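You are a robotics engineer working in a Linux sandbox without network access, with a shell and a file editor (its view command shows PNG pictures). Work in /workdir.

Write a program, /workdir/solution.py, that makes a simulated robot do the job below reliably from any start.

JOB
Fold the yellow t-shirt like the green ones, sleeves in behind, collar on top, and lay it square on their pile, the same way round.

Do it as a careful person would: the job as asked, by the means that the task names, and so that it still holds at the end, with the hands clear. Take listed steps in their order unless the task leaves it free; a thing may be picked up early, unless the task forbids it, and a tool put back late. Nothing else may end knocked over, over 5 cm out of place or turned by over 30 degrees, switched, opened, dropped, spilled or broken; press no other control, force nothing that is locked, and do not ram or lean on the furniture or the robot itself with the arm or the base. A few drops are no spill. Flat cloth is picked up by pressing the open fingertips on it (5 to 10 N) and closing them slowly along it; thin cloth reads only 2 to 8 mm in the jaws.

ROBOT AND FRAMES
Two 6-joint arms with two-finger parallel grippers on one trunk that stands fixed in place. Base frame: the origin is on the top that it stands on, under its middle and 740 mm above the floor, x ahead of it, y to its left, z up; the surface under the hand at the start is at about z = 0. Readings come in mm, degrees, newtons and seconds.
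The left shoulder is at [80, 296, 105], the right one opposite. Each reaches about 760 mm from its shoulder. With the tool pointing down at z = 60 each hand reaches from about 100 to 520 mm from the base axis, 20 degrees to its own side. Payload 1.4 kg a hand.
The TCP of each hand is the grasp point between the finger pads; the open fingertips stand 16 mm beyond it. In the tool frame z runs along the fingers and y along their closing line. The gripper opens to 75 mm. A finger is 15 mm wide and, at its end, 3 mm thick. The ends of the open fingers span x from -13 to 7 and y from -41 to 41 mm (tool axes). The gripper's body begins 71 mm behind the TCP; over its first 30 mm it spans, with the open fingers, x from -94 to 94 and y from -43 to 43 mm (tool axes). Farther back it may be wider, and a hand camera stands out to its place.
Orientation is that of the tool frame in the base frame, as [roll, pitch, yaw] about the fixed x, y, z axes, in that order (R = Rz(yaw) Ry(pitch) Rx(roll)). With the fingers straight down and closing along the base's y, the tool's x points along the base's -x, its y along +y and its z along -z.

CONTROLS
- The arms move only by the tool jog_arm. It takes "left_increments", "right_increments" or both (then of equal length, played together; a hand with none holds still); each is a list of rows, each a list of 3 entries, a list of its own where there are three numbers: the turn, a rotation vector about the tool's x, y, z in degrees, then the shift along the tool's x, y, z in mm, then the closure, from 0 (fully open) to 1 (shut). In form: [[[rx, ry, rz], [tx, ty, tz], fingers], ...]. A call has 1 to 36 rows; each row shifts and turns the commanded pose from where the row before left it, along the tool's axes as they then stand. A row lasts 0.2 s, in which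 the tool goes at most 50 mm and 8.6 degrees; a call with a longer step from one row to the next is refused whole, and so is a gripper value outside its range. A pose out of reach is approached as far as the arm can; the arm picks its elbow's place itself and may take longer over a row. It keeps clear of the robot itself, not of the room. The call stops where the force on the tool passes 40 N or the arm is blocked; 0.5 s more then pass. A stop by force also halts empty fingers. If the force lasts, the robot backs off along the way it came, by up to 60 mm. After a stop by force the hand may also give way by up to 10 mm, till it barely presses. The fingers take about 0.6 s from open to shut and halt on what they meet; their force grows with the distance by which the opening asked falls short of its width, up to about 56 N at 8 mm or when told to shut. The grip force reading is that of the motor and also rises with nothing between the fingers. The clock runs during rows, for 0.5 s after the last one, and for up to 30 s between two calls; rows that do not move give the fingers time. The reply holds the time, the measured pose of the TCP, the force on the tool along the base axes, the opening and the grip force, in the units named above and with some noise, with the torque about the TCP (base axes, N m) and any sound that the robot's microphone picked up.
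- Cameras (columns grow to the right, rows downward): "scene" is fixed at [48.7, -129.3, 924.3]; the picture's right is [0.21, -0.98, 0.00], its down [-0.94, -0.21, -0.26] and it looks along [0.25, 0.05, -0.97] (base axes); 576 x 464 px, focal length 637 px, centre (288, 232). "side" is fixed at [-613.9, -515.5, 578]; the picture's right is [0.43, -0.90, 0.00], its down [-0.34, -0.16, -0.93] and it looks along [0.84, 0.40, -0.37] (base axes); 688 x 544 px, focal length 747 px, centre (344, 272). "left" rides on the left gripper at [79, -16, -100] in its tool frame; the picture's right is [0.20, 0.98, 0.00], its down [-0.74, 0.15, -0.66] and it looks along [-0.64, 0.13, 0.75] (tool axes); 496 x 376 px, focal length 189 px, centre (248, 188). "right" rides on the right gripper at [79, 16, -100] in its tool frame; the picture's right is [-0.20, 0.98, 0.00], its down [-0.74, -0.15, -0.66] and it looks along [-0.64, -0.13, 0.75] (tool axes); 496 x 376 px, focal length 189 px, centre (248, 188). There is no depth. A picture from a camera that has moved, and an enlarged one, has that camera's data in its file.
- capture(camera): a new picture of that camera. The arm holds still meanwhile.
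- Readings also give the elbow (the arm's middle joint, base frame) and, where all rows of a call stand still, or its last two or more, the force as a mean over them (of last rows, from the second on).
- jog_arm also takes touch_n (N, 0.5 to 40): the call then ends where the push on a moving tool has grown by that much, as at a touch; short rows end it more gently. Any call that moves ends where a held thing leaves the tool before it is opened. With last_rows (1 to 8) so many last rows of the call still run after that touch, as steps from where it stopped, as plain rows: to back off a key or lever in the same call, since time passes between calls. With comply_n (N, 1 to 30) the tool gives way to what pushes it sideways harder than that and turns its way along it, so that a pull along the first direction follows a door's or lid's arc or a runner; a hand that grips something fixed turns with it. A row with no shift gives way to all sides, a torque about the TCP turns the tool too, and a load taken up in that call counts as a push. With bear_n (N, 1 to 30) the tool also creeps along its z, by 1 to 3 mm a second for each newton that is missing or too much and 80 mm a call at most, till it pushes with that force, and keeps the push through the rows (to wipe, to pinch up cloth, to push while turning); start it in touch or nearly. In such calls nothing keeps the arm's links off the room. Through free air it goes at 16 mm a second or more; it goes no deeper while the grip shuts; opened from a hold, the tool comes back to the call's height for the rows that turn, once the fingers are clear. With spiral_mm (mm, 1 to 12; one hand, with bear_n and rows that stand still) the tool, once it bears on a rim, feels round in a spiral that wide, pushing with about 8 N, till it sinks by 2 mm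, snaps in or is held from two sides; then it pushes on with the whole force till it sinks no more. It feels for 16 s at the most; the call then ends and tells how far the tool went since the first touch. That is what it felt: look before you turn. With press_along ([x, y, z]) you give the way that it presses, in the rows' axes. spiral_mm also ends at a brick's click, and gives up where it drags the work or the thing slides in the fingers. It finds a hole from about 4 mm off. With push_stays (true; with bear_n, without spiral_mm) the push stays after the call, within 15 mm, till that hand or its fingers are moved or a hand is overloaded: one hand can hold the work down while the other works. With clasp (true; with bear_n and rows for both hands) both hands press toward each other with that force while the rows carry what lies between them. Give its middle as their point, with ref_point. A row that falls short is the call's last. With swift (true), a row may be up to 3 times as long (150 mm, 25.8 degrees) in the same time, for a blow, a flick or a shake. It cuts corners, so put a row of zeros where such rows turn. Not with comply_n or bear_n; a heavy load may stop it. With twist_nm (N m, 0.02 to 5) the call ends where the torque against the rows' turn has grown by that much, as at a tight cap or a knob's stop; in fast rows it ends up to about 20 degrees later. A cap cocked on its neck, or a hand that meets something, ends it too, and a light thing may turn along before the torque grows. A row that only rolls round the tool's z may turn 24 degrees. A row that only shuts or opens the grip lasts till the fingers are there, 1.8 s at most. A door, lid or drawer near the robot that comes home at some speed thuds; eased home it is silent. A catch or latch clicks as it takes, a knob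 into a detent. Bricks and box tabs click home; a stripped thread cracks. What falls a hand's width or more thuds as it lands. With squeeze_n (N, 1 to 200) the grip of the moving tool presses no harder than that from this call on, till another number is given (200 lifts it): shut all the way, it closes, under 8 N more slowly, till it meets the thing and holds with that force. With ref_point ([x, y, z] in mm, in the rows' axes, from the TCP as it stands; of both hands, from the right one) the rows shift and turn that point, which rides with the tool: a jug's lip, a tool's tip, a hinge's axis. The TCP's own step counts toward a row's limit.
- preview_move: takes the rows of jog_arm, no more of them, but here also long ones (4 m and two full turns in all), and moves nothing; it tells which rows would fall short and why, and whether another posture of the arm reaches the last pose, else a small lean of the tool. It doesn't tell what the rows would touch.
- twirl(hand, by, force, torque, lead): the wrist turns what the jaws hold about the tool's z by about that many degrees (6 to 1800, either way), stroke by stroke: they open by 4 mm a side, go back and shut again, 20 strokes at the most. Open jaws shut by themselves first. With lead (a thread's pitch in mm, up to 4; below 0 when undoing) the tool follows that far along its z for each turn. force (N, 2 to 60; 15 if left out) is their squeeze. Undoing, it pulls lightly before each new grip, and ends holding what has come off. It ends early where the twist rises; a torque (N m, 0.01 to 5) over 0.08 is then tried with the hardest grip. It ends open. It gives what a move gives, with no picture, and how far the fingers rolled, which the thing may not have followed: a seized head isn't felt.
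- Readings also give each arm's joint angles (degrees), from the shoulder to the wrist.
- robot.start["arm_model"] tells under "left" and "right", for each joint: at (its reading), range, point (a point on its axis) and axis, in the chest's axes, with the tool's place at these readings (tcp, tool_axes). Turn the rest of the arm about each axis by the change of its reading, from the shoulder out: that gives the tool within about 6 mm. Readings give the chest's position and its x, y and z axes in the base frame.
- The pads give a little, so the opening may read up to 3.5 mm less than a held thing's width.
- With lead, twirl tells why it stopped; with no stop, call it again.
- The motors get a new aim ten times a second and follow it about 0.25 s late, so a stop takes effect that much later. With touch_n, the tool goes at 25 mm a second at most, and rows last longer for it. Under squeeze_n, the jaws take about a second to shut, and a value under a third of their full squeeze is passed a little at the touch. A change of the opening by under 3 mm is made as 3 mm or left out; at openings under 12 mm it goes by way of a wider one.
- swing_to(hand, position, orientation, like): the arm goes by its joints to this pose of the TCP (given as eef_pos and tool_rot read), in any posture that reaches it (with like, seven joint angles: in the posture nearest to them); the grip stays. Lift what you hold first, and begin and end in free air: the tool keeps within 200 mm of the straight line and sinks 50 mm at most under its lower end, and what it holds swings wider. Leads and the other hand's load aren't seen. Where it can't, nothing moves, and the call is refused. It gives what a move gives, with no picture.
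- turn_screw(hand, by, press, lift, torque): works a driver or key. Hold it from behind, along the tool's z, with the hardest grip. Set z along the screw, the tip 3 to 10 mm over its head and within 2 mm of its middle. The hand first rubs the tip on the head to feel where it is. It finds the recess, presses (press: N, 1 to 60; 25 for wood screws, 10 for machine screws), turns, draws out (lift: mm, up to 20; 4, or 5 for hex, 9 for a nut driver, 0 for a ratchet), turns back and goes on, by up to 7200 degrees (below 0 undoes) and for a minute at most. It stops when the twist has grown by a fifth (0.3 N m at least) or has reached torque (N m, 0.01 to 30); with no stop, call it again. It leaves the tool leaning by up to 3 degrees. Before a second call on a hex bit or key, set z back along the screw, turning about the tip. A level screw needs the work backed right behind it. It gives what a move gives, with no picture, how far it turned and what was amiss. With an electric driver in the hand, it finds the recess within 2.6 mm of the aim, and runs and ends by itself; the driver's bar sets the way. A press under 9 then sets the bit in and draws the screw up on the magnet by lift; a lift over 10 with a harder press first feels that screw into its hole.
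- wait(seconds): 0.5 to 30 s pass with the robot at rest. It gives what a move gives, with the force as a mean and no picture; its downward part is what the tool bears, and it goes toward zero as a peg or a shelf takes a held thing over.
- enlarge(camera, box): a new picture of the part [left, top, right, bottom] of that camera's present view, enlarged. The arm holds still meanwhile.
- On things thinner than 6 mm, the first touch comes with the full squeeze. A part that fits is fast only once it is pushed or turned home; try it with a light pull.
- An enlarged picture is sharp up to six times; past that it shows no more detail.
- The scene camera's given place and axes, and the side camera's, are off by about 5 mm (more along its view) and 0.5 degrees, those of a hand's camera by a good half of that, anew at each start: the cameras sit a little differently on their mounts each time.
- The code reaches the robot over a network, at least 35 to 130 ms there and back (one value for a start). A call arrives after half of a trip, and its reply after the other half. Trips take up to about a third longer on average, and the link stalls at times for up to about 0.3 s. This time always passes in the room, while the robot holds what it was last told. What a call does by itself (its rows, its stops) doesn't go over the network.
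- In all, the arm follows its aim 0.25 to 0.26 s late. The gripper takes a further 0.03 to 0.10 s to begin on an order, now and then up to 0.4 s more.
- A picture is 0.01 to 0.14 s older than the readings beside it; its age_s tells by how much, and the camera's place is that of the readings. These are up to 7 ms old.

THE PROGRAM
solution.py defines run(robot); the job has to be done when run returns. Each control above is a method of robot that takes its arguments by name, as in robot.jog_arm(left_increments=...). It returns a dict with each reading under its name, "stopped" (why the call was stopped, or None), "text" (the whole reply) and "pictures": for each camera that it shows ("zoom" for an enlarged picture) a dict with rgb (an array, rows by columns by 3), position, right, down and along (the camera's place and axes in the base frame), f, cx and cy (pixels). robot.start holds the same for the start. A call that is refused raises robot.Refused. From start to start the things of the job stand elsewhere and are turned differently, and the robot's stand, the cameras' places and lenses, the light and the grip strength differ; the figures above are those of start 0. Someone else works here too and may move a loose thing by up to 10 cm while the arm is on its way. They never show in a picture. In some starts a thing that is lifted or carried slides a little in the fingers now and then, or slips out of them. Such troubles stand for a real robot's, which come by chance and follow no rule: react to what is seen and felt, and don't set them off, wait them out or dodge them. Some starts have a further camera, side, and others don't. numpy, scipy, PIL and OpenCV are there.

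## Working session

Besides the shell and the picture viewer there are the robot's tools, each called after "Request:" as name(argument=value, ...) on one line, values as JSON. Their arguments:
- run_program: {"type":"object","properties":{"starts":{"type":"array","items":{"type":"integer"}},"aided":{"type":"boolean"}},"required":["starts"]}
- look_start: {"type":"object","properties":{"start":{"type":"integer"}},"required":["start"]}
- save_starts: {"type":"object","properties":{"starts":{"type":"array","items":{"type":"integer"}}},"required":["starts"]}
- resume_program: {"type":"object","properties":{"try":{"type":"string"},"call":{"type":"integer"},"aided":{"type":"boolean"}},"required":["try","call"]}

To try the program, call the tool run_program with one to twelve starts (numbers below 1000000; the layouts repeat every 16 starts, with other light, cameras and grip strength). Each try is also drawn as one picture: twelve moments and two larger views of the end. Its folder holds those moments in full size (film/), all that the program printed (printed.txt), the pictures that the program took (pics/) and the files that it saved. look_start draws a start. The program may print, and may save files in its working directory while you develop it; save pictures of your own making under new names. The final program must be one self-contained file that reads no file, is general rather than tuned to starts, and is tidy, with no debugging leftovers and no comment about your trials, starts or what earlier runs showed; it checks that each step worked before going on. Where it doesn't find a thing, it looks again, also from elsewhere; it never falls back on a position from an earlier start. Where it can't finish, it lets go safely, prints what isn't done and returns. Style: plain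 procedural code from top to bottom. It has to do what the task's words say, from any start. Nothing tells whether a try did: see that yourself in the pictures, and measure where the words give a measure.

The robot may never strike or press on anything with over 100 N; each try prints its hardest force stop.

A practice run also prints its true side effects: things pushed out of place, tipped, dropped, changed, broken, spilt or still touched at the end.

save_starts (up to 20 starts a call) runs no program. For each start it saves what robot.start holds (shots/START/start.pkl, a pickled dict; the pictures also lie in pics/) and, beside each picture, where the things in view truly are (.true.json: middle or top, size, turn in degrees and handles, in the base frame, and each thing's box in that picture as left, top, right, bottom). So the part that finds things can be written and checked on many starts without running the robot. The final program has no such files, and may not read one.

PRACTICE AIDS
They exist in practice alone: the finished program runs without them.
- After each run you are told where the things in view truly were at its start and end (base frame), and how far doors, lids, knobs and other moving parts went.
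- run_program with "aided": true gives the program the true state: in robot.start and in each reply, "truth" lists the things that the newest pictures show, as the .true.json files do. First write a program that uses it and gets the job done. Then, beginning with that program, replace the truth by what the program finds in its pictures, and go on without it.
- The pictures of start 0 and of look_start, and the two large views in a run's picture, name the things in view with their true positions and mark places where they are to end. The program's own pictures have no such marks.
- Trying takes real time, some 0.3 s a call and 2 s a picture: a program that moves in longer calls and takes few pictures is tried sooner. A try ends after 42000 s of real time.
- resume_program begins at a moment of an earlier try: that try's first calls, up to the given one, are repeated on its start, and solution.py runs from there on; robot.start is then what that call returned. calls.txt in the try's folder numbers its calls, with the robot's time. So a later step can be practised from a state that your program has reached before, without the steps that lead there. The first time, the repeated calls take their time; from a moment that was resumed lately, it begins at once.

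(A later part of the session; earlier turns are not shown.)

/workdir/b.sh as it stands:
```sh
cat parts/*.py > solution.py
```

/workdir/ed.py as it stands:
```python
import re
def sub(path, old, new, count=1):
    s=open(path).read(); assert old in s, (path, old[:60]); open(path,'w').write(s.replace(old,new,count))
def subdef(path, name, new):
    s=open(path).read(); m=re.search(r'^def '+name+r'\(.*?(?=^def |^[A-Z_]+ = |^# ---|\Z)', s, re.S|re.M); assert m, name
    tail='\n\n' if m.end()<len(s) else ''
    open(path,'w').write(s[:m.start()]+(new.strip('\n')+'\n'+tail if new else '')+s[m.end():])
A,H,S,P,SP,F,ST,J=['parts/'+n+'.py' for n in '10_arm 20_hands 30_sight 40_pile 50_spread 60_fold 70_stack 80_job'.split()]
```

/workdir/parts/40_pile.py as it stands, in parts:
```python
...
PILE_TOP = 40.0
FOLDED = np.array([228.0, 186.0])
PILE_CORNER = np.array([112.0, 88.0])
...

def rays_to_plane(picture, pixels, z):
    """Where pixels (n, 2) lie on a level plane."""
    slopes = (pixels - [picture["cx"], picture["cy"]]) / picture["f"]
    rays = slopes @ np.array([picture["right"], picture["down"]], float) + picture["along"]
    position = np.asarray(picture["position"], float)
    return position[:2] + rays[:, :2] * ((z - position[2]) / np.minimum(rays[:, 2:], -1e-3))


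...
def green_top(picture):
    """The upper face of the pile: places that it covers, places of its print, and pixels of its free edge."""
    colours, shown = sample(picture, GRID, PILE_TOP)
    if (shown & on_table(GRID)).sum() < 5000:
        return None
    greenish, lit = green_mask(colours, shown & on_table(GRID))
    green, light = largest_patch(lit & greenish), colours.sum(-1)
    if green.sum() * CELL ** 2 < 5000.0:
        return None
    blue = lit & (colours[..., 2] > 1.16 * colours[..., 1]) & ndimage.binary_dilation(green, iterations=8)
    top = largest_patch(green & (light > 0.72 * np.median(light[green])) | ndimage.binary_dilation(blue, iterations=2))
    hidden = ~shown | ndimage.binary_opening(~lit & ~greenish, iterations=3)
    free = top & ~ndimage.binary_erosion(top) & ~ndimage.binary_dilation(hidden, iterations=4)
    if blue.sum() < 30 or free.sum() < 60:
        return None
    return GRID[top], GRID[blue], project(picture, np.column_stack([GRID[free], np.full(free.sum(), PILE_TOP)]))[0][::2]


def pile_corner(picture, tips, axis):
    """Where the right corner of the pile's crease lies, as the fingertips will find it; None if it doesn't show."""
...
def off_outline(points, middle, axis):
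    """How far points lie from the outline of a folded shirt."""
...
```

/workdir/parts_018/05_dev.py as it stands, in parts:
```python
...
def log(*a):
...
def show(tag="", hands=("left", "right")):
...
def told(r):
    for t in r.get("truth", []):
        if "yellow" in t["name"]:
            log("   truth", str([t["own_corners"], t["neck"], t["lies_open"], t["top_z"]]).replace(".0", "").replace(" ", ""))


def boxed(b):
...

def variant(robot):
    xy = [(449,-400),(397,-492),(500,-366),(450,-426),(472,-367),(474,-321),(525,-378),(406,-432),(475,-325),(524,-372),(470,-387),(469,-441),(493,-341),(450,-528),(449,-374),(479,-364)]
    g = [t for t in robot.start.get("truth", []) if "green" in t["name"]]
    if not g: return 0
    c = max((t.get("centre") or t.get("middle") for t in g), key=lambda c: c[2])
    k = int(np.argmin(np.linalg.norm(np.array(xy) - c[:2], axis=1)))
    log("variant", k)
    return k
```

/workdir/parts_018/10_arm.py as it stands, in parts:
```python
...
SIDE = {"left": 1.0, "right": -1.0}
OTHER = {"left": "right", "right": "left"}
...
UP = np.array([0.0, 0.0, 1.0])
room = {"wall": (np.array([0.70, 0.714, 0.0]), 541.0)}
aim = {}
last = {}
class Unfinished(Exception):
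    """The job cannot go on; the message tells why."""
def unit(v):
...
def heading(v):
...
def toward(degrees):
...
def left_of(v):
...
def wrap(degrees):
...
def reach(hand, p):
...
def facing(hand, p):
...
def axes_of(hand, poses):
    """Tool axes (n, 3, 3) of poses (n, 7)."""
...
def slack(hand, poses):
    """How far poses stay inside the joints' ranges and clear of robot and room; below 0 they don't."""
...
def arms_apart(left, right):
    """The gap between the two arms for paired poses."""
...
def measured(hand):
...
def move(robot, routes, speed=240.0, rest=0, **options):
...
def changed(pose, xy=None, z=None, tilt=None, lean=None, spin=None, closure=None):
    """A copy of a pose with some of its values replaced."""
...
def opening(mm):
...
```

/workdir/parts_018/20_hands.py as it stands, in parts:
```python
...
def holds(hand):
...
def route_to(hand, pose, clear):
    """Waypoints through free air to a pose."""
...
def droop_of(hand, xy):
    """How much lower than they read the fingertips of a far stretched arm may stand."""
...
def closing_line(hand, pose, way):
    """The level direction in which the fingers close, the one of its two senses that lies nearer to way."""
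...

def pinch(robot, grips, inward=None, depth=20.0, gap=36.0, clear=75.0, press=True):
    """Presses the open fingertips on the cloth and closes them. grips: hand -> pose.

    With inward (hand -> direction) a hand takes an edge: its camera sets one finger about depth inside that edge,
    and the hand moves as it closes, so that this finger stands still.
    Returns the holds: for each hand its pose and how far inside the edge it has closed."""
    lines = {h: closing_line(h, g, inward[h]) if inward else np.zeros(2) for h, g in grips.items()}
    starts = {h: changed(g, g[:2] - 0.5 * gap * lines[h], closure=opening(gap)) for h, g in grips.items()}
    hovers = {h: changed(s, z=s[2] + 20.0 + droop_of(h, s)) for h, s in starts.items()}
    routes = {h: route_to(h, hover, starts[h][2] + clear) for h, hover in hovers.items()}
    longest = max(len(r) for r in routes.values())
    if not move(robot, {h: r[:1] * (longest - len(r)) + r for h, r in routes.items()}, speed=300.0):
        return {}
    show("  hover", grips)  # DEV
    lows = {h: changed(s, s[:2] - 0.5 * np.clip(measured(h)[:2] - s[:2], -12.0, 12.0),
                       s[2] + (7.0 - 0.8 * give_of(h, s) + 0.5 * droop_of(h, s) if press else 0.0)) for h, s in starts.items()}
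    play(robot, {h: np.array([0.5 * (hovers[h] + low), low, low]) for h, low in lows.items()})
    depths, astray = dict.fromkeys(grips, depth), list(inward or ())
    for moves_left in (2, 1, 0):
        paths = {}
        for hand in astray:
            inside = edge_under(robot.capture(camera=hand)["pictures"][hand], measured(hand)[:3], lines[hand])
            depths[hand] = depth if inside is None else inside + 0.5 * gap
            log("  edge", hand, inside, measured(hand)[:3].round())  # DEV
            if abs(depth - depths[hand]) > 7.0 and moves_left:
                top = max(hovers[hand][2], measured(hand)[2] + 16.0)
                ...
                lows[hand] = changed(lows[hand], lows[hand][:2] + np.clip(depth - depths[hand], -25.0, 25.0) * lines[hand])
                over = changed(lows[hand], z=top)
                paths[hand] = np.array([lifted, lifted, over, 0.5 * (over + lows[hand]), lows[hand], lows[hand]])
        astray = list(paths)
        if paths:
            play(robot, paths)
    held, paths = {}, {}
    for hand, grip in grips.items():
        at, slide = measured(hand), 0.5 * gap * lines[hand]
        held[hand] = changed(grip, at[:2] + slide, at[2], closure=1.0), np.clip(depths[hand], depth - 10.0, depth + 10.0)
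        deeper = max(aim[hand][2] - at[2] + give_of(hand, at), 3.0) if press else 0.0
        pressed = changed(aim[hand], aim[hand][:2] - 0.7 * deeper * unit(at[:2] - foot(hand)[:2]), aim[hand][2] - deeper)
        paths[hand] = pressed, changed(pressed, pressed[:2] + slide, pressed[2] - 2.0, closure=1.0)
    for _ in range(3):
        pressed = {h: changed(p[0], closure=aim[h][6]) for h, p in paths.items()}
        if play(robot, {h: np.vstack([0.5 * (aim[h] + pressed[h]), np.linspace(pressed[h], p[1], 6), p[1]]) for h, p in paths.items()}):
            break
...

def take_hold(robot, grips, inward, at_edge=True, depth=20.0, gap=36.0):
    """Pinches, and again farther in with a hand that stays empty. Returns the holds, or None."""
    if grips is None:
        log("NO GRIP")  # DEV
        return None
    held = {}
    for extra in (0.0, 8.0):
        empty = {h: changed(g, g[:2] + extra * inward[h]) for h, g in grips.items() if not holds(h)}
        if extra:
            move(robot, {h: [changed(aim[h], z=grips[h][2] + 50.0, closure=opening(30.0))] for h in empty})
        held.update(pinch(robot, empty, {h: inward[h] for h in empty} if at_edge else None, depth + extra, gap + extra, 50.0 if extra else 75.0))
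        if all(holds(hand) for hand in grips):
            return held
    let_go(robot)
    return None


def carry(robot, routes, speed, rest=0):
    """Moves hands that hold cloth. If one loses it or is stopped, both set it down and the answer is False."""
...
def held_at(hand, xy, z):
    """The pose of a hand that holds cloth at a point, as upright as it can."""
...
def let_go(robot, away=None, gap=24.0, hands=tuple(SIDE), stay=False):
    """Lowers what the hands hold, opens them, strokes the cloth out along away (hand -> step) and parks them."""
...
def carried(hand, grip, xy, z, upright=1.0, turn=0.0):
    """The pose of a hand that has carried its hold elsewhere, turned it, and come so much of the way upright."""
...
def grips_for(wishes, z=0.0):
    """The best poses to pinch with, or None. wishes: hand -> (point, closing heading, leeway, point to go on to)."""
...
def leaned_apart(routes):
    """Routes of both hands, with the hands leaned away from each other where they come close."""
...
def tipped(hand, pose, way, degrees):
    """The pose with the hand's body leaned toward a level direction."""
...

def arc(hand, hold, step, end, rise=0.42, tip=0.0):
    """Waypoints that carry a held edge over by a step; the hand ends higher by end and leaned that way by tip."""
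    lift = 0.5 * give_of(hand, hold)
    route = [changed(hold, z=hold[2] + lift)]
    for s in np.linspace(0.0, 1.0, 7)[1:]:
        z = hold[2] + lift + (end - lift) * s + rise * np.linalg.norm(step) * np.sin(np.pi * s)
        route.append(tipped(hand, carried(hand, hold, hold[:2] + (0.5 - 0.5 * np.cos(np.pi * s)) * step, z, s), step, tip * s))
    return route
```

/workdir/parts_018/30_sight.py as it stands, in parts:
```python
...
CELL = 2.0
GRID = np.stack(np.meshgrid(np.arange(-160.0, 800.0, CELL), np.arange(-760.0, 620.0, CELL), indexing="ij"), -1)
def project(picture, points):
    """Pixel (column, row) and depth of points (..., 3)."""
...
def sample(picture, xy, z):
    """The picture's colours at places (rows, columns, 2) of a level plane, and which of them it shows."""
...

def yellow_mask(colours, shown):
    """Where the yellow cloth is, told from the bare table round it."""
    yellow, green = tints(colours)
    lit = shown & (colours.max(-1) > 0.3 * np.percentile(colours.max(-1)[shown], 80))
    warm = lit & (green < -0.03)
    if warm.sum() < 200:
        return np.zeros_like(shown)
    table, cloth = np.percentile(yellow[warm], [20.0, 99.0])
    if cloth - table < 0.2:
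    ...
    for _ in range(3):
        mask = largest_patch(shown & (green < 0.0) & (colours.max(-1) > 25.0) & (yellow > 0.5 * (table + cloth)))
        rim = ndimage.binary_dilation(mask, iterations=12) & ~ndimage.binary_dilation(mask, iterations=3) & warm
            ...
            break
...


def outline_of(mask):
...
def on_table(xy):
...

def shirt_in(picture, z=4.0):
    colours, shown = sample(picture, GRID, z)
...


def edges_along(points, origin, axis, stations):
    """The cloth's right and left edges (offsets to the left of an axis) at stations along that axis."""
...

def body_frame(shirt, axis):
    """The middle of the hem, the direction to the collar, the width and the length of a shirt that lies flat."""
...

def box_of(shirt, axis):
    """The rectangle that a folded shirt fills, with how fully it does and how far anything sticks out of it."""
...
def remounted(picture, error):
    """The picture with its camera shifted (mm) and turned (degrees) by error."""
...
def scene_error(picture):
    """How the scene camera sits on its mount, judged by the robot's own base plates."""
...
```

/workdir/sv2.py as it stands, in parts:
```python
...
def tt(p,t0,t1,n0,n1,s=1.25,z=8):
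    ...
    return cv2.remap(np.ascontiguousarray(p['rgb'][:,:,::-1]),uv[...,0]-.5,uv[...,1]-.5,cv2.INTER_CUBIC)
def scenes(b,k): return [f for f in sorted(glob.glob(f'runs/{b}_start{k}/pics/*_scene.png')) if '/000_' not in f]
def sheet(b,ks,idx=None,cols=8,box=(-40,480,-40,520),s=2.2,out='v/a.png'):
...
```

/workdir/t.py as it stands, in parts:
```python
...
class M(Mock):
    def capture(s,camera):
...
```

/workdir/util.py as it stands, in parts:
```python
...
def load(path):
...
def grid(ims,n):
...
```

View /workdir/v/a.png

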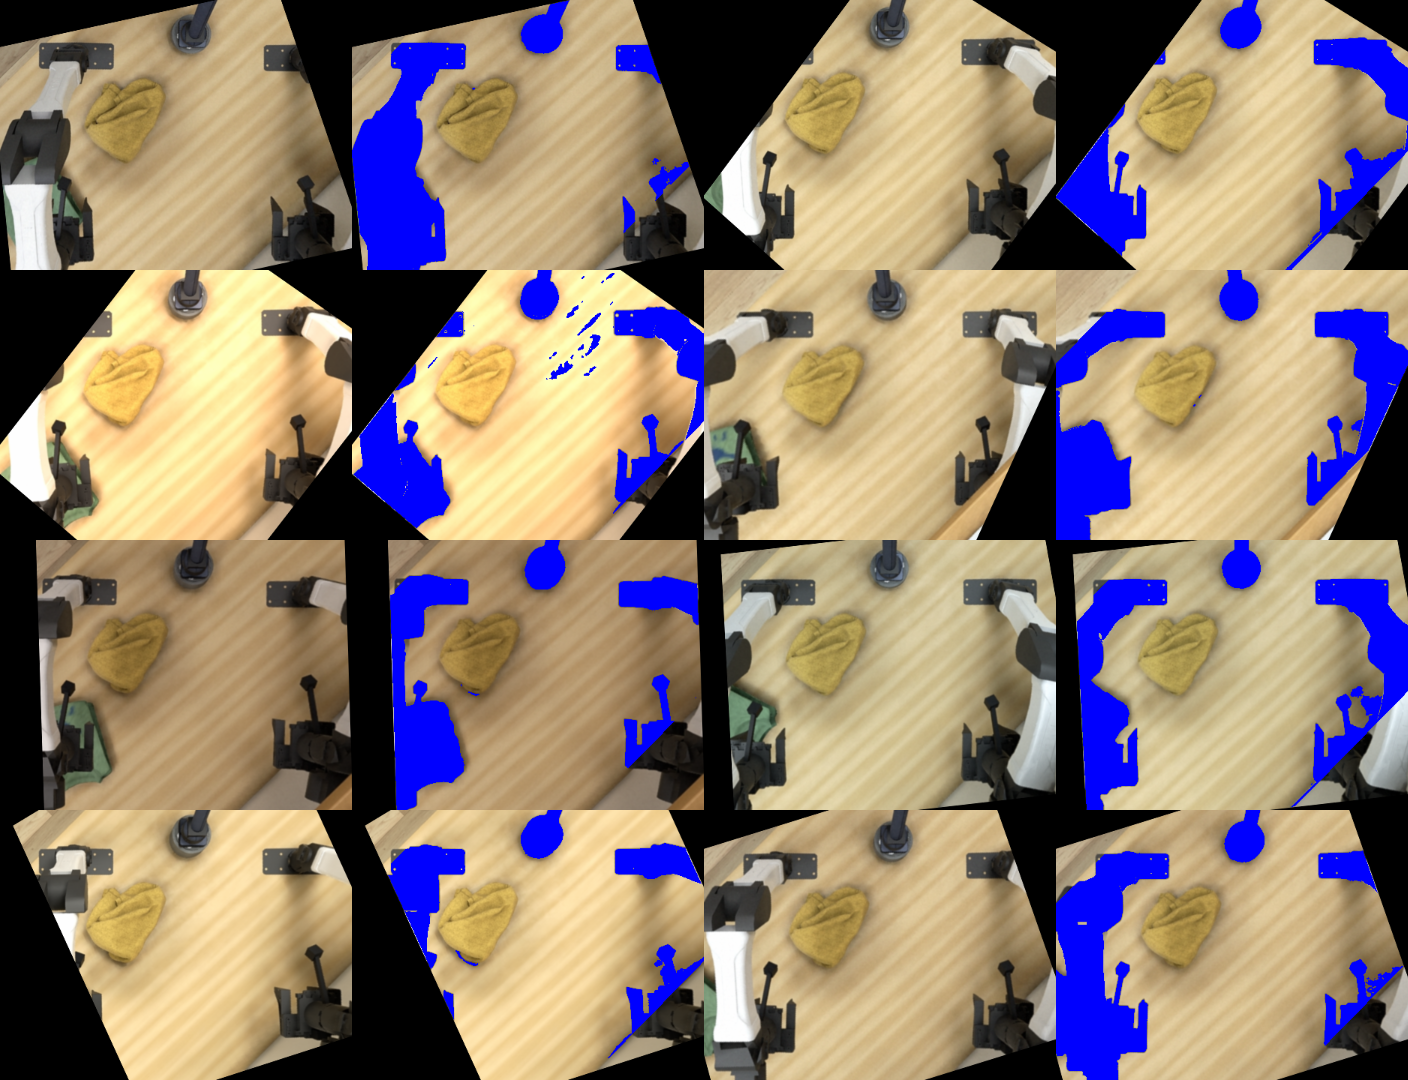

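```bash
cd /workdir && python - <<'E'
from ed import *
# ---- sight
subdef(S,'largest_patch','''
def largest_patch(mask, least=1.0):
    """The largest patch of a mask, with those that have at least this share of its size."""
    labels, count = ndimage.label(ndimage.binary_opening(mask, iterations=1))
    if not count:
        return np.zeros_like(mask)
    sizes = np.bincount(labels.ravel())[1:]
    return ndimage.binary_fill_holes(np.isin(labels, 1 + np.flatnonzero(sizes >= least * sizes.max())))
''')
sub(S,'def yellow_mask(colours, shown):','def yellow_mask(colours, shown, least):')
sub(S,'(yellow > 0.5 * (table + cloth)))','(yellow > 0.5 * (table + cloth)), least)')
subdef(S,'shirt_in','''
def shirt_in(picture, z=4.0, least=1.0):
    """The places that the yellow shirt and its print cover, its outline, and where the bare table shows; or None."""
    colours, shown = sample(picture, GRID, z)
    shown &= on_table(GRID)
    mask = yellow_mask(colours, shown, least) if shown.any() else shown
    if mask.sum() * CELL ** 2 < 4000.0:
        return None
    printed = ndimage.binary_opening(mask & (colours[..., 2] > colours[..., 0] + 3.0))
    warmth, light = np.log((colours[..., 0] + 4.0) / (colours[..., 2] + 4.0)), colours.max(-1)
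    bare = shown & ~mask & (warmth > np.median(warmth[shown & ~mask]) - 0.16) & (light > 0.42 * np.median(light[shown]))
    return {"points": GRID[mask], "outline": outline_of(mask), "area": mask.sum() * CELL ** 2, "print": GRID[printed], "bare": bare}
''')
sub(S,'def body_frame(shirt, axis):','''def reach_past(shirt, places, out):
    """How far the cloth reaches past places, along out; nan where something hides its edge."""
    past = np.array([edges_along(shirt["points"], place, -left_of(out), [0.0])[0, 1] for place in places])
    cells = np.nan_to_num((places + np.outer(past + 9.0, out) - GRID[0, 0]) / CELL).astype(int)
    return np.where(shirt["bare"][cells[:, 0], cells[:, 1]], past, np.nan)


def body_frame(shirt, axis):''')
# ---- hands
sub(H,'''def pinch(robot, grips, inward=None, depth=20.0, gap=36.0, clear=75.0, press=True):
    """Presses the open fingertips on the cloth and closes them. grips: hand -> pose.

    With inward (hand -> direction) a hand takes an edge: its camera sets one finger about depth inside that edge,
    and the hand moves as it closes, so that this finger stands still.
    Returns the holds: for each hand its pose and how far inside the edge it has closed."""
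    lines = {h: closing_line(h, g, inward[h]) if inward else np.zeros(2) for h, g in grips.items()}
    starts = {h: changed(g, g[:2] - 0.5 * gap * lines[h], closure=opening(gap)) for h, g in grips.items()}''',
'''def pinch(robot, grips, inward, depth=0.0, gap=36.0, clear=75.0, press=True):
    """Presses the open fingertips on the cloth and closes them. grips: hand -> pose; inward: hand -> way into the cloth.

    With a depth a hand takes an edge: its camera sets one finger about so far inside that edge,
    and the hand moves as it closes, so that this finger stands still.
    Returns the holds: for each hand its pose and how far inside the edge it has closed."""
    lines = {h: closing_line(h, g, inward[h]) for h, g in grips.items()}
    slides = {h: (0.5 * gap if depth else 8.0) * line for h, line in lines.items()}
    starts = {h: changed(g, g[:2] - slides[h], closure=opening(gap)) for h, g in grips.items()}''')
sub(H,'list(inward or ())','list(grips) if depth else []')
sub(H,'at, slide = measured(hand), 0.5 * gap * lines[hand]','at, slide = measured(hand), slides[hand]')
sub(H,'def take_hold(robot, grips, inward, at_edge=True, depth=20.0, gap=36.0):','def take_hold(robot, grips, inward, depth=0.0, gap=36.0):')
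sub(H,'held.update(pinch(robot, empty, {h: inward[h] for h in empty} if at_edge else None, depth + extra, gap + extra, 50.0 if extra else 75.0))',
      'held.update(pinch(robot, empty, inward, depth and depth + extra, gap + extra, 50.0 if extra else 75.0))')
sub(H,'def arc(hand, hold, step, end, rise=0.42, tip=0.0):','def arc(hand, hold, step, end, rise, tip):')
# ---- pile
subdef(P,'pile_in','''
def drooped(picture, tips, droop):
    """A hand's picture, with the hand turned about its fingertips (degrees about x and y) and raised (mm) by droop."""
    turn, lever = np.array([droop[0], droop[1], 0.0]), np.asarray(picture["position"], float) - tips
    return remounted(picture, np.concatenate([Rot.from_rotvec(turn, degrees=True).apply(lever) - lever + droop[2] * UP, turn]))


def pile_in(picture, tips):
    """The pile in a hand's picture, as the fingertips will find it, with the hand's droop; None if it doesn't show."""
    top = green_top(picture)
    if top is None:
        return None
    covered, printed, edge = top

    def misfit(x):
        off = off_outline(rays_to_plane(drooped(picture, tips, x[3:]), edge, PILE_TOP), x[:2], toward(x[2]))
        return np.concatenate([off / 4.0, x[3:] / [3.0, 3.0, 10.0]])

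    middle = covered.mean(0)
    to_collar = middle - printed.mean(0)
    fits = [optimize.least_squares(misfit, [*middle, heading(to_collar) + turn, 0.0, 0.0, 0.0], loss="soft_l1", f_scale=0.7, max_nfev=25)
            for turn in (-40.0, 0.0, 40.0)]
    x = min(fits, key=lambda fit: fit.cost).x
    sure = np.linalg.norm(to_collar - 43.0 * toward(x[2])) < 15.0 and np.percentile(misfit(x)[:-3], 80) < 1.5 and np.abs(x[3:5]).max() < 10.0
    log("PILE", last.get("time"), x.round(1), (4.0 * np.percentile(misfit(x)[:-3], 80)).round(1), sure)  # DEV
    return {"middle": x[:2] if sure else middle, "axis": toward(x[2]), "droop": x[3:], "sure": sure}
''')
sub(P,'def rays_to_plane(','''def frame_of(axis):
    return np.array([axis, left_of(axis)])


def rays_to_plane(''')
E
cat > parts/50_spread.py <<'E'


# ---------------------------------------------------------------- spreading the shirt out
# The shirt is laid face down between the robot and the wall, with its hem toward the wall.

OUT = room["wall"][0][:2]
ALONG = -left_of(OUT)
MIDDLE, HEM, HEM_SPAN = 213.0, 430.0, 282.0
PATIENCE = 900.0


def spot(along, out):
    return along * ALONG + out * OUT


def scene_picture(robot):
    reply = robot.capture(camera="scene")
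    told(reply)  # DEV
    return remounted(reply["pictures"]["scene"], room["scene error"])


def look(robot):
    """The yellow shirt as it lies; if the scene camera misses it, the right hand's camera looks round."""
    shirt = shirt_in(scene_picture(robot))
    if shirt is None:
        let_go(robot)
        shirt = shirt_in(scene_picture(robot))
    for along in (MIDDLE, MIDDLE + 250.0, MIDDLE - 200.0):
        if shirt is None:
            shirt = shirt_in(look_from(robot, view_of(spot(along, 200.0))))
    if shirt is None:
        raise Unfinished("the yellow t-shirt can't be seen")
    return shirt


def face_up(shirt):
    return len(shirt["print"]) * CELL ** 2 > 300.0


def end_of(shirt, way):
    """The shirt's farthest end in a direction."""
    return shirt["outline"][np.argmax(shirt["outline"] @ way)]


def far_end(shirt, hold):
    """Of the ends that lie far from where the shirt was drawn to, the one most to the left."""
    distances = np.linalg.norm(shirt["outline"] - hold, axis=1)
    far = shirt["outline"][distances > 0.78 * distances.max()]
    return far[np.argmax(far @ toward(heading(shirt["points"].mean(0) - hold) - 45.0))]


def open_hem(shirt):
    """The hem's corners (hand -> corner) and the way from them to the collar, if the hem lies open; else None."""
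    found = []
    for turn in np.arange(-180.0, 180.0, 20.0):
        a, b = (end_of(shirt, toward(heading(OUT) + turn + k)) for k in (39.0, -39.0))
        if not 255.0 < np.linalg.norm(b - a) < 345.0:
            continue
        axis = -left_of(unit(b - a))
        uneven = np.abs(edges_along(shirt["points"], 0.5 * (a + b), -left_of(axis), np.arange(-110.0, 111.0, 10.0))[:, 0])
        off_width = np.abs(np.diff(edges_along(shirt["points"], 0.5 * (a + b), axis, [50.0, 90.0, 130.0])) - 305.0)
        if (uneven < 40.0).all() and (off_width < 45.0).all():
            cost = uneven.mean() + 0.3 * off_width.mean() + 0.1 * min(abs(turn), 90.0)
            found.append((cost, dict(zip(SIDE, sorted((a, b), key=lambda p: -p[1]))), axis))
    return min(found, key=lambda f: f[0])[1:] if found else None


def lies_flat(shirt, least_width):
    """The body's frame if the shirt lies spread out and face down where it can be folded, else None."""
    if shirt["area"] < 400.0 * least_width or face_up(shirt):
        return None
    body = body_frame(shirt, -OUT)
    widths = np.diff(edges_along(shirt["points"], body["hem"], body["axis"], np.arange(40.0, 230.0, 20.0)))
    log("  flat", round(shirt["area"] / 1e3), round(body["width"]), round(body["length"]), np.abs(widths - body["width"]).max().round(), (body["hem"] @ np.array([ALONG, OUT]).T).round(), round(heading(-body["axis"])))  # DEV
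    in_place = abs(body["hem"] @ ALONG - MIDDLE) < 30.0 and abs(body["hem"] @ OUT - HEM) < 28.0 and -body["axis"] @ OUT > 0.985
    whole = least_width < body["width"] < 340.0 and 405.0 < body["length"] < 450.0 and (np.abs(widths - body["width"]) < 24.0).all()
    return body if in_place and whole else None


def take_ends(robot, shirt, ends):
    """Pinches the shirt just inside ends of it (hand -> end). False if a hand gets no hold."""
    inward = {h: unit(shirt["points"][np.linalg.norm(shirt["points"] - end, axis=1) < 60.0].mean(0) - end) for h, end in ends.items()}
    wishes = {h: (end + 22.0 * inward[h], heading(inward[h]), 90.0, None) for h, end in ends.items()}
    return take_hold(robot, grips_for(wishes), inward) is not None


def take_loose_end(robot, shirt):
    """Pinches the loose end that lies over a heap at its deepest notch: lightly, and deeper if the hand stays empty."""
    sides = spatial.ConvexHull(shirt["outline"]).equations
    depths = -(shirt["outline"] @ sides[:, :2].T + sides[:, 2])
    notch = np.argmax(depths.min(1))
    inward = -sides[np.argmin(depths[notch]), :2]
    xy = shirt["outline"][notch] + 19.0 * inward
    for z in (18.0, 12.0, 6.0):
        grips = grips_for({"right": (xy, facing("right", xy) + 90.0, 45.0, None)}, z)
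        if grips and pinch(robot, grips, {"right": inward}, gap=45.0, clear=60.0, press=False) and holds("right"):
            return True
        let_go(robot, gap=40.0, hands=["right"], stay=True)
    return False


def draw_out(robot):
    """Hangs the shirt from the right hand and lays it down long, so that its far end lies before the left hand."""
    ways = [(aim["right"][:2], max(aim["right"][2], 120.0)), (spot(235.0, 174.0), 420.0), (spot(172.0, 253.0), 510.0),
            (spot(95.0, 360.0), 490.0), (spot(371.0, -21.0), 25.0)]
    return carry(robot, {"right": [held_at("right", xy, z) for xy, z in ways]}, 260.0)


def take_lowest_end(robot, shirt):
    """Draws a crumpled shirt out by any end that the right hand gets hold of, and takes the end that hung lowest."""
    ends = (end_of(shirt, toward(heading(ALONG) + turn)) for turn in (0.0, 60.0, -60.0, 120.0, 180.0))
    if not any(take_ends(robot, shirt, {"right": end}) for end in ends) or not draw_out(robot):
        return False
    hold = aim["right"][:2]
    let_go(robot)
    shirt = look(robot)
    return take_ends(robot, shirt, {"right": far_end(shirt, hold)})


def span():
    return np.linalg.norm(measured("left")[:2] - measured("right")[:2])


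def abreast(width, *places):
    """Routes that keep the hands side by side, a width apart, through places (way out from the robot, height)."""
    return {h: [held_at(h, spot(MIDDLE - 0.5 * s * width, out), z) for out, z in places] for h, s in SIDE.items()}


def lay_by_ends(robot, shirt, ends):
    """Takes ends of the shirt (hand -> end), hangs it taut between the hands and lays it down toward the robot."""
    if not take_ends(robot, shirt, ends):
        return
    width = np.clip(span() - 20.0, 220.0, 410.0)
    if not carry(robot, abreast(width, (275.0, 300.0), (400.0, 380.0), (420.0, 360.0)), 240.0, rest=2):
        return
    lag = width - span()
    while width < 400.0 and width - span() < lag + 16.0:
        width += 20.0
        if not carry(robot, abreast(width, (420.0, 360.0)), 120.0):
            return
        log("  widen", round(width), round(span()))  # DEV
    width = min(width, span() + lag)
    routes = abreast(width, (395.0, 340.0))
    if carry(robot, {h: routes[h] + end for h, end in abreast(width - 20.0, (115.0, 22.0)).items()}, 260.0):
        let_go(robot)


def lay_by_hem(robot, corners, axis):
    """Hangs the shirt from its hem's corners (hand -> corner) and lays it down away from the robot."""
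    inward = {h: unit(unit(corners[OTHER[h]] - corners[h]) + axis) for h in SIDE}
    held = take_hold(robot, grips_for({h: (corners[h] + 22.0 * inward[h], heading(axis), 90.0, None) for h in SIDE}), inward)
    if held is None:
        return
    routes = abreast(HEM_SPAN, (250.0, 400.0), (75.0, 480.0))
    if not carry(robot, {h: [held_at(h, aim[h][:2] + 20.0 * axis, 80.0)] + routes[h] for h in SIDE}, 260.0, rest=2):
        return
    routes = abreast(HEM_SPAN, (HEM - 420.0, 450.0), (HEM - 36.0, 48.0), (HEM - 16.0, 12.0))
    for hand, route in routes.items():
        hold = held[hand][0]
        for pose in route[1:]:
            pose[2] += hold[2] + max(droop_of(hand, pose) - droop_of(hand, hold), 0.0)
    if carry(robot, routes, 260.0):
        let_go(robot, {hand: 8.0 * OUT for hand in SIDE})


def next_ends(shirt, laid_by_hem):
    """The two ends by which a shirt that lies partly open is to be hung next."""
    ends = {h: end_of(shirt, -s * ALONG - 0.4 * OUT) for h, s in SIDE.items()}
    if not laid_by_hem:
        apex = end_of(shirt, OUT)
        return {**ends, "left" if apex @ ALONG < MIDDLE else "right": apex}
    return {"left": end_of(shirt, OUT - ALONG), "right": ends["left"]} if face_up(shirt) else ends


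def spread_out(robot, heaped):
    """Brings the shirt to lie flat and face down. Returns how it is seen and its body's frame."""
    lays = []
    while last["time"] < PATIENCE:
        shirt = look(robot)
        body = lies_flat(shirt, 298.0 if lays.count("hem") < 2 else 285.0)
        log("LOOK", last["time"], "area", round(shirt["area"] / 1e3), "print", len(shirt["print"]), lays)  # DEV
        if body:
            return shirt, body
        hem, laid_by_hem = open_hem(shirt), lays[-1:] == ["hem"]
        if hem and lays[-2:] != ["hem", "hem"] and not (laid_by_hem and face_up(shirt)):
            lays.append("hem")
            lay_by_hem(robot, *hem)
        elif 0 < lays.count("ends") < 4 and shirt["area"] > 60000.0:
            lays.append("ends")
            lay_by_ends(robot, shirt, next_ends(shirt, laid_by_hem))
        elif (heaped and take_loose_end(robot, shirt) or take_lowest_end(robot, shirt)) and draw_out(robot):
            lays = ["ends"]
            shirt = look(robot)
            lay_by_ends(robot, shirt, {"left": far_end(shirt, aim["right"][:2])})
        heaped = False
        let_go(robot)
    raise Unfinished("the t-shirt would not spread out flat")
E
cat > parts/60_fold.py <<'E'


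# ---------------------------------------------------------------- folding
# The sides are folded in a little farther at the hem, so that the lower half stays hidden behind the upper.

SHORT = 20.0


def crease_at(stations):
    """How far from the body's middle line the sides are folded."""
    return np.interp(stations, [0.0, 385.0], [78.0, 85.0])


def places_on(body, stations, offsets):
    """Places at stations along the body's middle line and offsets to the left of it."""
    return body["hem"] + np.stack(np.broadcast_arrays(stations, offsets), -1) @ frame_of(body["axis"])


def side_edge(shirt, body, side, stations):
    """How far from the body's middle line the cloth ends on one side (1 left of the axis, -1 right)."""
    return np.nan_to_num(side * edges_along(shirt["points"], body["hem"], body["axis"], stations)[:, int(side > 0)])


def hem_edge(shirt, body, offset):
    """The station at which the cloth begins, at an offset to the left of the body's middle line."""
    starts = edges_along(shirt["points"], body["hem"], -left_of(body["axis"]), np.array([-6.0, 0.0, 6.0]) - offset)[:, 0]
    return np.median(np.nan_to_num(starts))


def near_hem(shirt, body, side):
    """The place on one side's edge that lies a finger's width from the hem: its station and its offset."""
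    offset = side_edge(shirt, body, side, [28.0])[0]
    station = np.clip(hem_edge(shirt, body, side * (offset - 20.0)) + 18.0, 5.0, 60.0)
    return station, side_edge(shirt, body, side, [station])[0]


def on_sleeve(shirt, body, side):
    """The place on one sleeve's edge by which it takes the shoulder along: its station and its offset."""
    stations = np.arange(280.0, 345.0, 5.0)
    offsets = side_edge(shirt, body, side, stations)
    near_mast = np.maximum(118.0 - np.linalg.norm(places_on(body, stations, side * (offsets - 10.0)), axis=1), 0.0)
    best = np.argmax(offsets + 0.6 * stations - 5.0 * near_mast)
    return stations[best], offsets[best]


def draw_to_crease(robot, hands, crease, out, near):
    """Draws a held flap on until its fold lies on the crease's places; each hand minds the places this near to it."""
    for first in (True, False):
        shirt = shirt_in(scene_picture(robot), least=0.05)
        past = reach_past(shirt, crease, out) if shirt else np.full(len(crease), np.nan)
        more = {}
        for hand in hands:
            mine = np.isfinite(past) & (np.abs((crease - aim[hand][:2]) @ left_of(out)) < near)
            more[hand] = np.clip(2.0 * np.median(past[mine]), -8.0, 60.0) if mine.sum() > 3 else SHORT * first
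        log("  past", last["time"], np.nan_to_num(past[::2], nan=99).round().astype(int).tolist(), np.round(list(more.values())))  # DEV
        if first or max(more.values()) > 8.0:
            if not carry(robot, {h: [changed(aim[h], aim[h][:2] - more[h] * out, aim[h][2] - 8.0 * first)] for h in hands}, 80.0):
                return False
    return True


def to_fold_in(shirt, body, side):
    """The places on one side's edge by which it has to be folded in: hand -> (station, offset)."""
    stations = np.arange(15.0, body["length"] - 30.0, 5.0)
    offsets = side_edge(shirt, body, side, stations)
    excess = offsets - crease_at(stations)
    log("STRIP", last["time"], side, offsets[::4].round().astype(int).tolist(), excess.max().round())  # DEV
    if np.percentile(excess, 30.0) > 40.0:
        return {"left": near_hem(shirt, body, side), "right": on_sleeve(shirt, body, side)}
    k = np.argmax(excess)
    return {"left" if stations[k] < 200.0 else "right": (stations[k], offsets[k])} if excess[k] > 18.0 else {}


def fold_in(robot, body, side, places):
    """Folds one side's edge in over the back. places: hand -> (station, offset) on that edge."""
    out = side * left_of(body["axis"])
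    wishes = {h: (places_on(body, station, side * (offset - 20.0)), heading(out), 30.0, None) for h, (station, offset) in places.items()}
    held = take_hold(robot, grips_for(wishes), {hand: -out for hand in places}, depth=20.0)
    if held is None:
        return
    routes = {}
    for hand, (station, offset) in places.items():
        hold, depth = held[hand]
        beyond = offset - crease_at(station)
        step = max(2.0 * (beyond - depth) - SHORT * (1.0 if station < 200.0 else 1.8), beyond + 10.0)
        routes[hand] = arc(hand, hold, -step * out, 18.0 if station < 200.0 else 22.0, 0.42, 30.0)
    stations = np.arange(20.0, 380.0, 10.0)
    if carry(robot, routes, 140.0) and draw_to_crease(robot, places, places_on(body, stations, side * crease_at(stations)), out, 110.0):
        let_go(robot, {hand: -18.0 * out for hand in places}, gap=20.0)


def fold_sides(robot, shirt, body):
    """Folds both sides with their sleeves in behind. Returns the strip as it is seen, or None if it is not straight."""
    for folds_left in range(5, -1, -1):
        side, places = max(((side, to_fold_in(shirt, body, side)) for side in (-1.0, 1.0)), key=lambda wish: len(wish[1]))
        if not places or not folds_left:
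            break
        fold_in(robot, body, side, places)
        shirt = look(robot)
    stations = np.arange(200.0, 370.0, 10.0)
    width = np.median(side_edge(shirt, body, -1.0, stations) + side_edge(shirt, body, 1.0, stations))
    return shirt if not places and width > FOLDED[1] - 36.0 else None


def fold_hem_up(robot, strip, body):
    """Folds the strip's lower part up over its back."""
    axis, across = body["axis"], left_of(body["axis"])
    stations = np.arange(250.0, 370.0, 10.0)
    chest = 0.5 * np.median(side_edge(strip, body, 1.0, stations) - side_edge(strip, body, -1.0, stations))
    crease = np.percentile((strip["points"] - body["hem"]) @ axis, 99.5) - FOLDED[0]
    (_, left_edge), (station, right_edge) = near_hem(strip, body, -1.0), near_hem(strip, body, 1.0)
    start = hem_edge(strip, body, 20.0 - left_edge)
    places = {"left": places_on(body, start + 22.0, 20.0 - left_edge), "right": places_on(body, station, right_edge - 22.0)}
    log("HALF", last["time"], round(chest), round(crease), round(start), round(left_edge), round(station), round(right_edge))  # DEV
    wishes = {h: (places[h], heading(way), 15.0, places[h] + 320.0 * axis) for h, way in (("left", axis), ("right", across))}
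    held = take_hold(robot, grips_for(wishes), {"left": axis, "right": -across}, depth=22.0)
    if held is None:
        return
    routes = {}
    for hand, begin, spread in (("left", start + held["left"][1], -4.0), ("right", station, 9.0)):
        step = (2.0 * (crease - begin) - 3.0 * SHORT) * axis + (chest - 0.5 * (right_edge - left_edge) + spread) * across
        routes[hand] = arc(hand, held[hand][0], step, 38.0, 0.4, 20.0)
    if carry(robot, leaned_apart(routes), 170.0) and draw_to_crease(robot, SIDE, places_on(body, crease, np.arange(-66.0, 67.0, 6.0)), -axis, 55.0):
        show("  half")  # DEV
        let_go(robot, {"left": 16.0 * axis, "right": 14.0 * across + 4.0 * axis}, gap=20.0)


def fold_up(robot, shirt, body):
    """Folds the flat shirt. Returns how it is seen then and its box, or None if it has not come out neat."""
    shirt = fold_sides(robot, shirt, body)
    if shirt is None:
        return None
    for _ in range(2):
        fold_hem_up(robot, shirt, body)
        shirt = look(robot)
        box = box_of(shirt, body["axis"])
        boxed(box)  # DEV
        if box["size"][0] < body["length"] - 30.0:
            break
    neat = (np.abs(box["size"] - FOLDED + [2.0, 8.0]) < [28.0, 26.0]).all() and box["fill"] > 0.88 and box["out"] < 20.0
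    return (shirt, box) if neat or room["lenient"] else None
E
cat > parts/70_stack.py <<'E'


# ---------------------------------------------------------------- onto the pile
# The folded shirt is hung by its crease, laid down face up and in line with the pile, as far onto it as both
# hands reach, and then drawn home along its diagonal by the right corner of its crease.

def view_of(xy):
    """The pose from which the right hand's camera sees all round a place from above."""
    steps = np.arange(-200.0, 201.0, 50.0)
    ranges = (xy[0] + steps, xy[1] + steps, (170.0, 230.0, 290.0), np.arange(-15.0, 50.0, 15.0), np.arange(-30.0, 31.0, 15.0),
              np.arange(-90.0, 91.0, 45.0), (opening(14.0),))
    poses = np.stack(np.meshgrid(*ranges, indexing="ij"), -1).reshape(-1, 7)
    axes, lens = axes_of("right", poses), room["right lens"]
    rim = np.array([[*(xy + 170.0 * toward(a)), PILE_TOP] for a in np.arange(0.0, 360.0, 30.0)])
    pixels, depth = project(lens, (rim - poses[:, None, :3]) @ axes)
    column, row = np.abs(pixels[..., 0] - lens["cx"]), pixels[..., 1] - lens["cy"]
    seen = (depth > 50.0) & (column < lens["cx"] - 25.0) & (row > 15.0 - lens["cy"]) & (row < np.minimum(0.9 * column - 25.0, 70.0))
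    sight = poses[:, :3] + axes @ lens["position"] - [*xy, PILE_TOP]
    cost = 25.0 * (~seen).sum(1) + np.degrees(np.arccos(sight[:, 2] / np.linalg.norm(sight, axis=1)))
    cost += np.linalg.norm(sight, axis=1) / 20.0 + 0.04 * np.abs(poses[:, 5]) + 0.1 * np.abs(poses[:, 4])
    poses = poses[np.argsort(cost)[:6000]]
    return poses[np.argmax(slack("right", poses) >= 4.0)]


def look_from(robot, pose):
    """A picture of the right hand's camera from a pose."""
    move(robot, {"right": route_to("right", pose, 150.0)}, speed=300.0, rest=2)
    reply = robot.capture(camera="right")
    told(reply)  # DEV
    return reply["pictures"]["right"]


def find_pile(robot):
    """The pile, with the pose from which it was seen from above."""
    for guess in (spot(590.0, 60.0), spot(600.0, -130.0), spot(600.0, 250.0), spot(400.0, 100.0)):
        for _ in range(3):
            pose = view_of(guess)
            pile = pile_in(look_from(robot, pose), measured("right")[:3])
            if pile is None:
                break
            if pile["sure"] and np.linalg.norm(pile["middle"] - guess) < 70.0:
                return {**pile, "view": pose}
            guess = pile["middle"]
    raise Unfinished("the pile of green t-shirts can't be seen")


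def take_crease(robot, folded, box, pile):
    """Pinches the folded shirt's crease near its corners. Returns the holds and how far right of its middle the right one is."""
    frame = {"hem": box["middle"], "axis": box["axis"]}
    wishes = {}
    for hand, side in SIDE.items():
        offset = -side * (side_edge(folded, frame, -side, 30.0 - 0.5 * box["size"][:1])[0] - 16.0)
        wishes[hand] = (places_on(frame, hem_edge(folded, frame, offset) + 26.0, offset), heading(box["axis"]), 15.0,
                        spot(400.0, 150.0) if hand == "left" else pile["middle"])
    held = take_hold(robot, grips_for(wishes, 6.0), {hand: box["axis"] for hand in SIDE}, depth=26.0, gap=42.0)
    return held and {hand: hold for hand, (hold, _) in held.items()}, offset


def turning_routes(held, box, corner, axis):
    """Routes that hang the folded shirt by its crease, and routes that then lay it face up along axis.

    The right hand ends over corner."""
    length, apart = box["size"][0] - 8.0, np.linalg.norm(held["left"][:2] - held["right"][:2]) + 5.0
    turn, high = wrap(heading(axis) - heading(-box["axis"])), PILE_TOP + length + 35.0
    hang, lay = {}, {}
    for hand, hold in held.items():
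        end = corner + apart * (hand == "left") * left_of(axis)
        above, beyond = hold[:2] + 70.0 * box["axis"], end + (length + 10.0) * axis
        hang[hand] = [carried(hand, hold, hold[:2], 22.0, 0.0), carried(hand, hold, hold[:2] + 50.0 * box["axis"], 140.0, 0.6)]
        hang[hand] += [carried(hand, hold, above + share * (beyond - above), high, turn=share * turn) for share in (0.0, 0.5, 1.0)]
        lowest = PILE_TOP + (26.0 if hand == "left" else 36.0)
        lay[hand] = [tipped(hand, carried(hand, hold, end + share * (beyond - end), lowest + share * (high - 15.0 - lowest), turn=turn), -axis, tip)
                     for share, tip in ((1.0, 0.0), (0.5, 10.0), (0.2, 16.0), (0.0, 20.0))]
    return leaned_apart(hang), leaned_apart(lay)


def nearest_turning(held, box, home, diagonal, axis):
    """The turning routes that leave the right hand as little way along the diagonal from home as both arms allow."""
    tried = []
    for way in np.arange(60.0, 461.0, 20.0):
        hang, lay = turning_routes(held, box, home + way * diagonal, axis)
        poses = {h: np.array(hang[h][2:] + lay[h]) for h in SIDE}
        margins = [slack(h, poses[h]).min() for h in SIDE] + [arms_apart(poses["left"], poses["right"]).min() - 30.0]
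        margins += [0.2 * (660.0 - reach("left", poses["left"][-1])), 70.0 - poses["left"][:, 3].max()]
        tried.append((min(margins), hang, lay))
        if min(margins) >= 0.0:
            break
    log("TURN", way, round(heading(axis)), np.round(margins), [poses[h][k, :6].round().astype(int).tolist() for k in (2, -1) for h in SIDE])  # DEV
    return max(tried, key=lambda t: t[0])[1:]


def tow(robot, hold, turn, pile, grip):
    """Draws the shirt home by its held corner; the hand's camera tells where the pile's own corner is.

    grip tells how far that corner is held behind the shirt's middle and to the right of it."""
    frame = frame_of(pile["axis"])
    home, way = pile["middle"] - grip @ frame, -unit(grip @ frame)

    def over(xy, height):
        return tipped("right", carried("right", hold, xy, PILE_TOP + height, turn=turn), way, 25.0)

    first = aim["right"][:2] + min((home - aim["right"][:2]) @ way - 60.0, 30.0) * way
    if not carry(robot, {"right": [over(first, 50.0), over(home - 60.0 * way, 50.0)]}, 120.0):
        return False
    corner = pile_corner(robot.capture(camera="right")["pictures"]["right"], measured("right")[:3], pile["axis"])
    if corner is not None and np.linalg.norm(corner + (PILE_CORNER - grip) @ frame - home) < 45.0:
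        log("  corner", (frame @ (corner + (PILE_CORNER - grip) @ frame - home)).round())  # DEV
        home = corner + (PILE_CORNER - grip) @ frame
    for height in (40.0, 22.0):
        log("  tow", (frame @ (home - measured("right")[:2])).round(), measured("right")[:3].round())  # DEV
        if not carry(robot, {"right": [over(aim["right"][:2] + home - measured("right")[:2], height)]}, 90.0):
            return False
    log("  tow", (frame @ (home - measured("right")[:2])).round(), measured("right")[:3].round())  # DEV
    robot.capture(camera="right")  # DEV
    let_go(robot, {"right": 16.0 * way}, gap=24.0, hands=["right"], stay=True)
    return True


def turn_onto_pile(robot, folded, box, pile):
    """Turns the folded shirt face up and lays it on the pile. False if it was not taken or was lost on the way."""
    held, offset = take_crease(robot, folded, box, pile)
    if held is None:
        return False
    grip, frame = np.array([0.5 * box["size"][0] - 8.0, offset]), frame_of(pile["axis"])
    hang, lay = nearest_turning(held, box, pile["middle"] - grip @ frame, unit(grip @ frame), pile["axis"])
    if not (carry(robot, hang, 200.0, rest=1) and carry(robot, lay, 170.0)):
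        return False
    show("  turned")  # DEV
    let_go(robot, {"left": -16.0 * pile["axis"]}, gap=24.0, hands=["left"])
    scene_picture(robot)  # DEV
    return tow(robot, held["right"], wrap(heading(pile["axis"]) - heading(-box["axis"])), pile, grip)


def shirt_on(robot, pile):
    """The yellow shirt as it is seen from above the pile, or None."""
    picture = look_from(robot, pile["view"])
    return shirt_in(drooped(picture, measured("right")[:3], pile["droop"]), PILE_TOP + 16.0)


def fault_of(shirt, pile):
    """What is wrong with the way the shirt lies on the pile, or None."""
    if shirt is None:
        return "the t-shirt is not on the pile"
    box, frame = box_of(shirt, pile["axis"]), frame_of(pile["axis"])
    shift, turn = frame @ (box["middle"] - pile["middle"]), wrap(heading(box["axis"]) - heading(pile["axis"]))
    boxed(box); log("FINAL", shift.round(), round(turn), box["size"].round())  # DEV
    if not face_up(shirt) or (box["middle"] - shirt["print"].mean(0)) @ pile["axis"] < 10.0:
        return "the t-shirt is not the same way round as the others"
    if (np.abs(box["size"] - FOLDED) > 25.0).any() or box["fill"] < 0.86 or box["out"] > 16.0:
        return "the t-shirt is not folded neatly to the size of the others"
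    if (np.abs(shift) + 0.5 * np.abs(box["size"] - FOLDED) > 25.0).any() or abs(turn) > 10.0:
        return "the t-shirt does not lie square on the pile"
    return None


def take_off(robot, shirt, pile):
    """Lifts the shirt off the pile, as far as it lies on it, and lays it on the table."""
    local = np.abs((shirt["points"] - pile["middle"]) @ frame_of(pile["axis"]).T)
    above = shirt["points"][(local < 0.5 * FOLDED - 20.0).all(1)]
    if len(above) * CELL ** 2 < 3000.0:
        return
    xy = above.mean(0)
    grips = grips_for({"right": (xy, facing("right", xy) + 90.0, 45.0, None)}, PILE_TOP + 10.0)
    if take_hold(robot, grips, {"right": pile["axis"]}) and carry(robot, {"right": [held_at("right", xy, 400.0)]}, 200.0):
        draw_out(robot)
E
cat > parts/80_job.py <<'E'


# ---------------------------------------------------------------- the job

def get_ready(robot):
    """Takes in how the arms and the cameras stand, and clears the view of the table."""
    last.update(robot.start)
    for hand in SIDE:
        aim[hand] = measured(hand)
    pictures = robot.start["pictures"]
    room["scene error"] = scene_error(pictures["scene"])
    axes, picture = axes_of("right", aim["right"])[0], pictures["right"]
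    room["right lens"] = {**picture, "position": (np.asarray(picture["position"], float) - aim["right"][:3]) @ axes,
                          **{k: np.asarray(picture[k], float) @ axes for k in ("right", "down", "along")}}
    let_go(robot)


def do_job(robot):
    """Spreads, folds and stacks the shirt; begins again from the table while the result is not neat."""
    get_ready(robot)
    room["lenient"] = True  # DEV
    fault, heaped = "the t-shirt is not folded", True
    while last["time"] < PATIENCE:
        folded = fold_up(robot, *spread_out(robot, heaped))
        heaped = False
        if folded is None:
            log("BAD FOLD"); return  # DEV
            continue
        pile = find_pile(robot)
        turn_onto_pile(robot, *folded, pile)
        shirt = shirt_on(robot, pile)
        fault = fault_of(shirt, pile)
        log("FAULT", fault); return  # DEV
        if fault is None:
            return
        if shirt and last["time"] < PATIENCE - 250.0:
            take_off(robot, shirt, pile)
        elif shirt:
            break
        let_go(robot)
    raise Unfinished(fault)


def run(robot):
    try:
        do_job(robot)
        print("The t-shirt lies folded on the pile.")
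    except Unfinished as why:
        log("UNFINISHED", why)  # DEV
        print("Not done:", why)
    let_go(robot)
E
python - <<'E'
from ed import *
sub('parts/05_dev.py','''str([t["own_corners"], t["neck"], t["lies_open"], t["top_z"]]).replace(".0", "").replace(" ", ""))''','''str([t["own_corners"], t["neck"], t["lies_open"], t["top_z"], t["corners"]]).replace(".0", "").replace(" ", ""))
        elif "green" in t["name"] and t["centre"][2] > 20 and room.get("green") != t["centre"]:
            room["green"] = t["centre"]; log("   green", t["centre"], t["yaw"])''')
s=open('parts/05_dev.py').read(); open('parts/05_dev.py','w').write(s[:s.index('\ndef variant')])
E
sh b.sh; python - <<'E'
from L import *
from sv2 import scenes, tt, AL
import L
L.log=lambda *a:None
ims=[]
def px(q,box,s): return (int((q@AL-box[0])/s),int((box[3]-q@OUT)/s))
for b,ks in (('017',range(12)),('018',range(16,28))):
  for k in ks:
    d=f'runs/{b}_start{k}'; f=scenes(b,k)[1]
    p=load(f); s=shirt_in(p); box=(-80,420,-60,420)
    e=far_end(s,spot(371,-21))
    im=tt(p,*box,2.6); cv2.circle(im,px(e,box,2.6),4,(0,0,255),-1); cv2.putText(im,f'{b} {k}',(3,14),0,0.5,(0,0,255),1); ims.append(im)
cv2.imwrite('v/a.png',grid(ims,8))
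E
```

```text
(no output)
```

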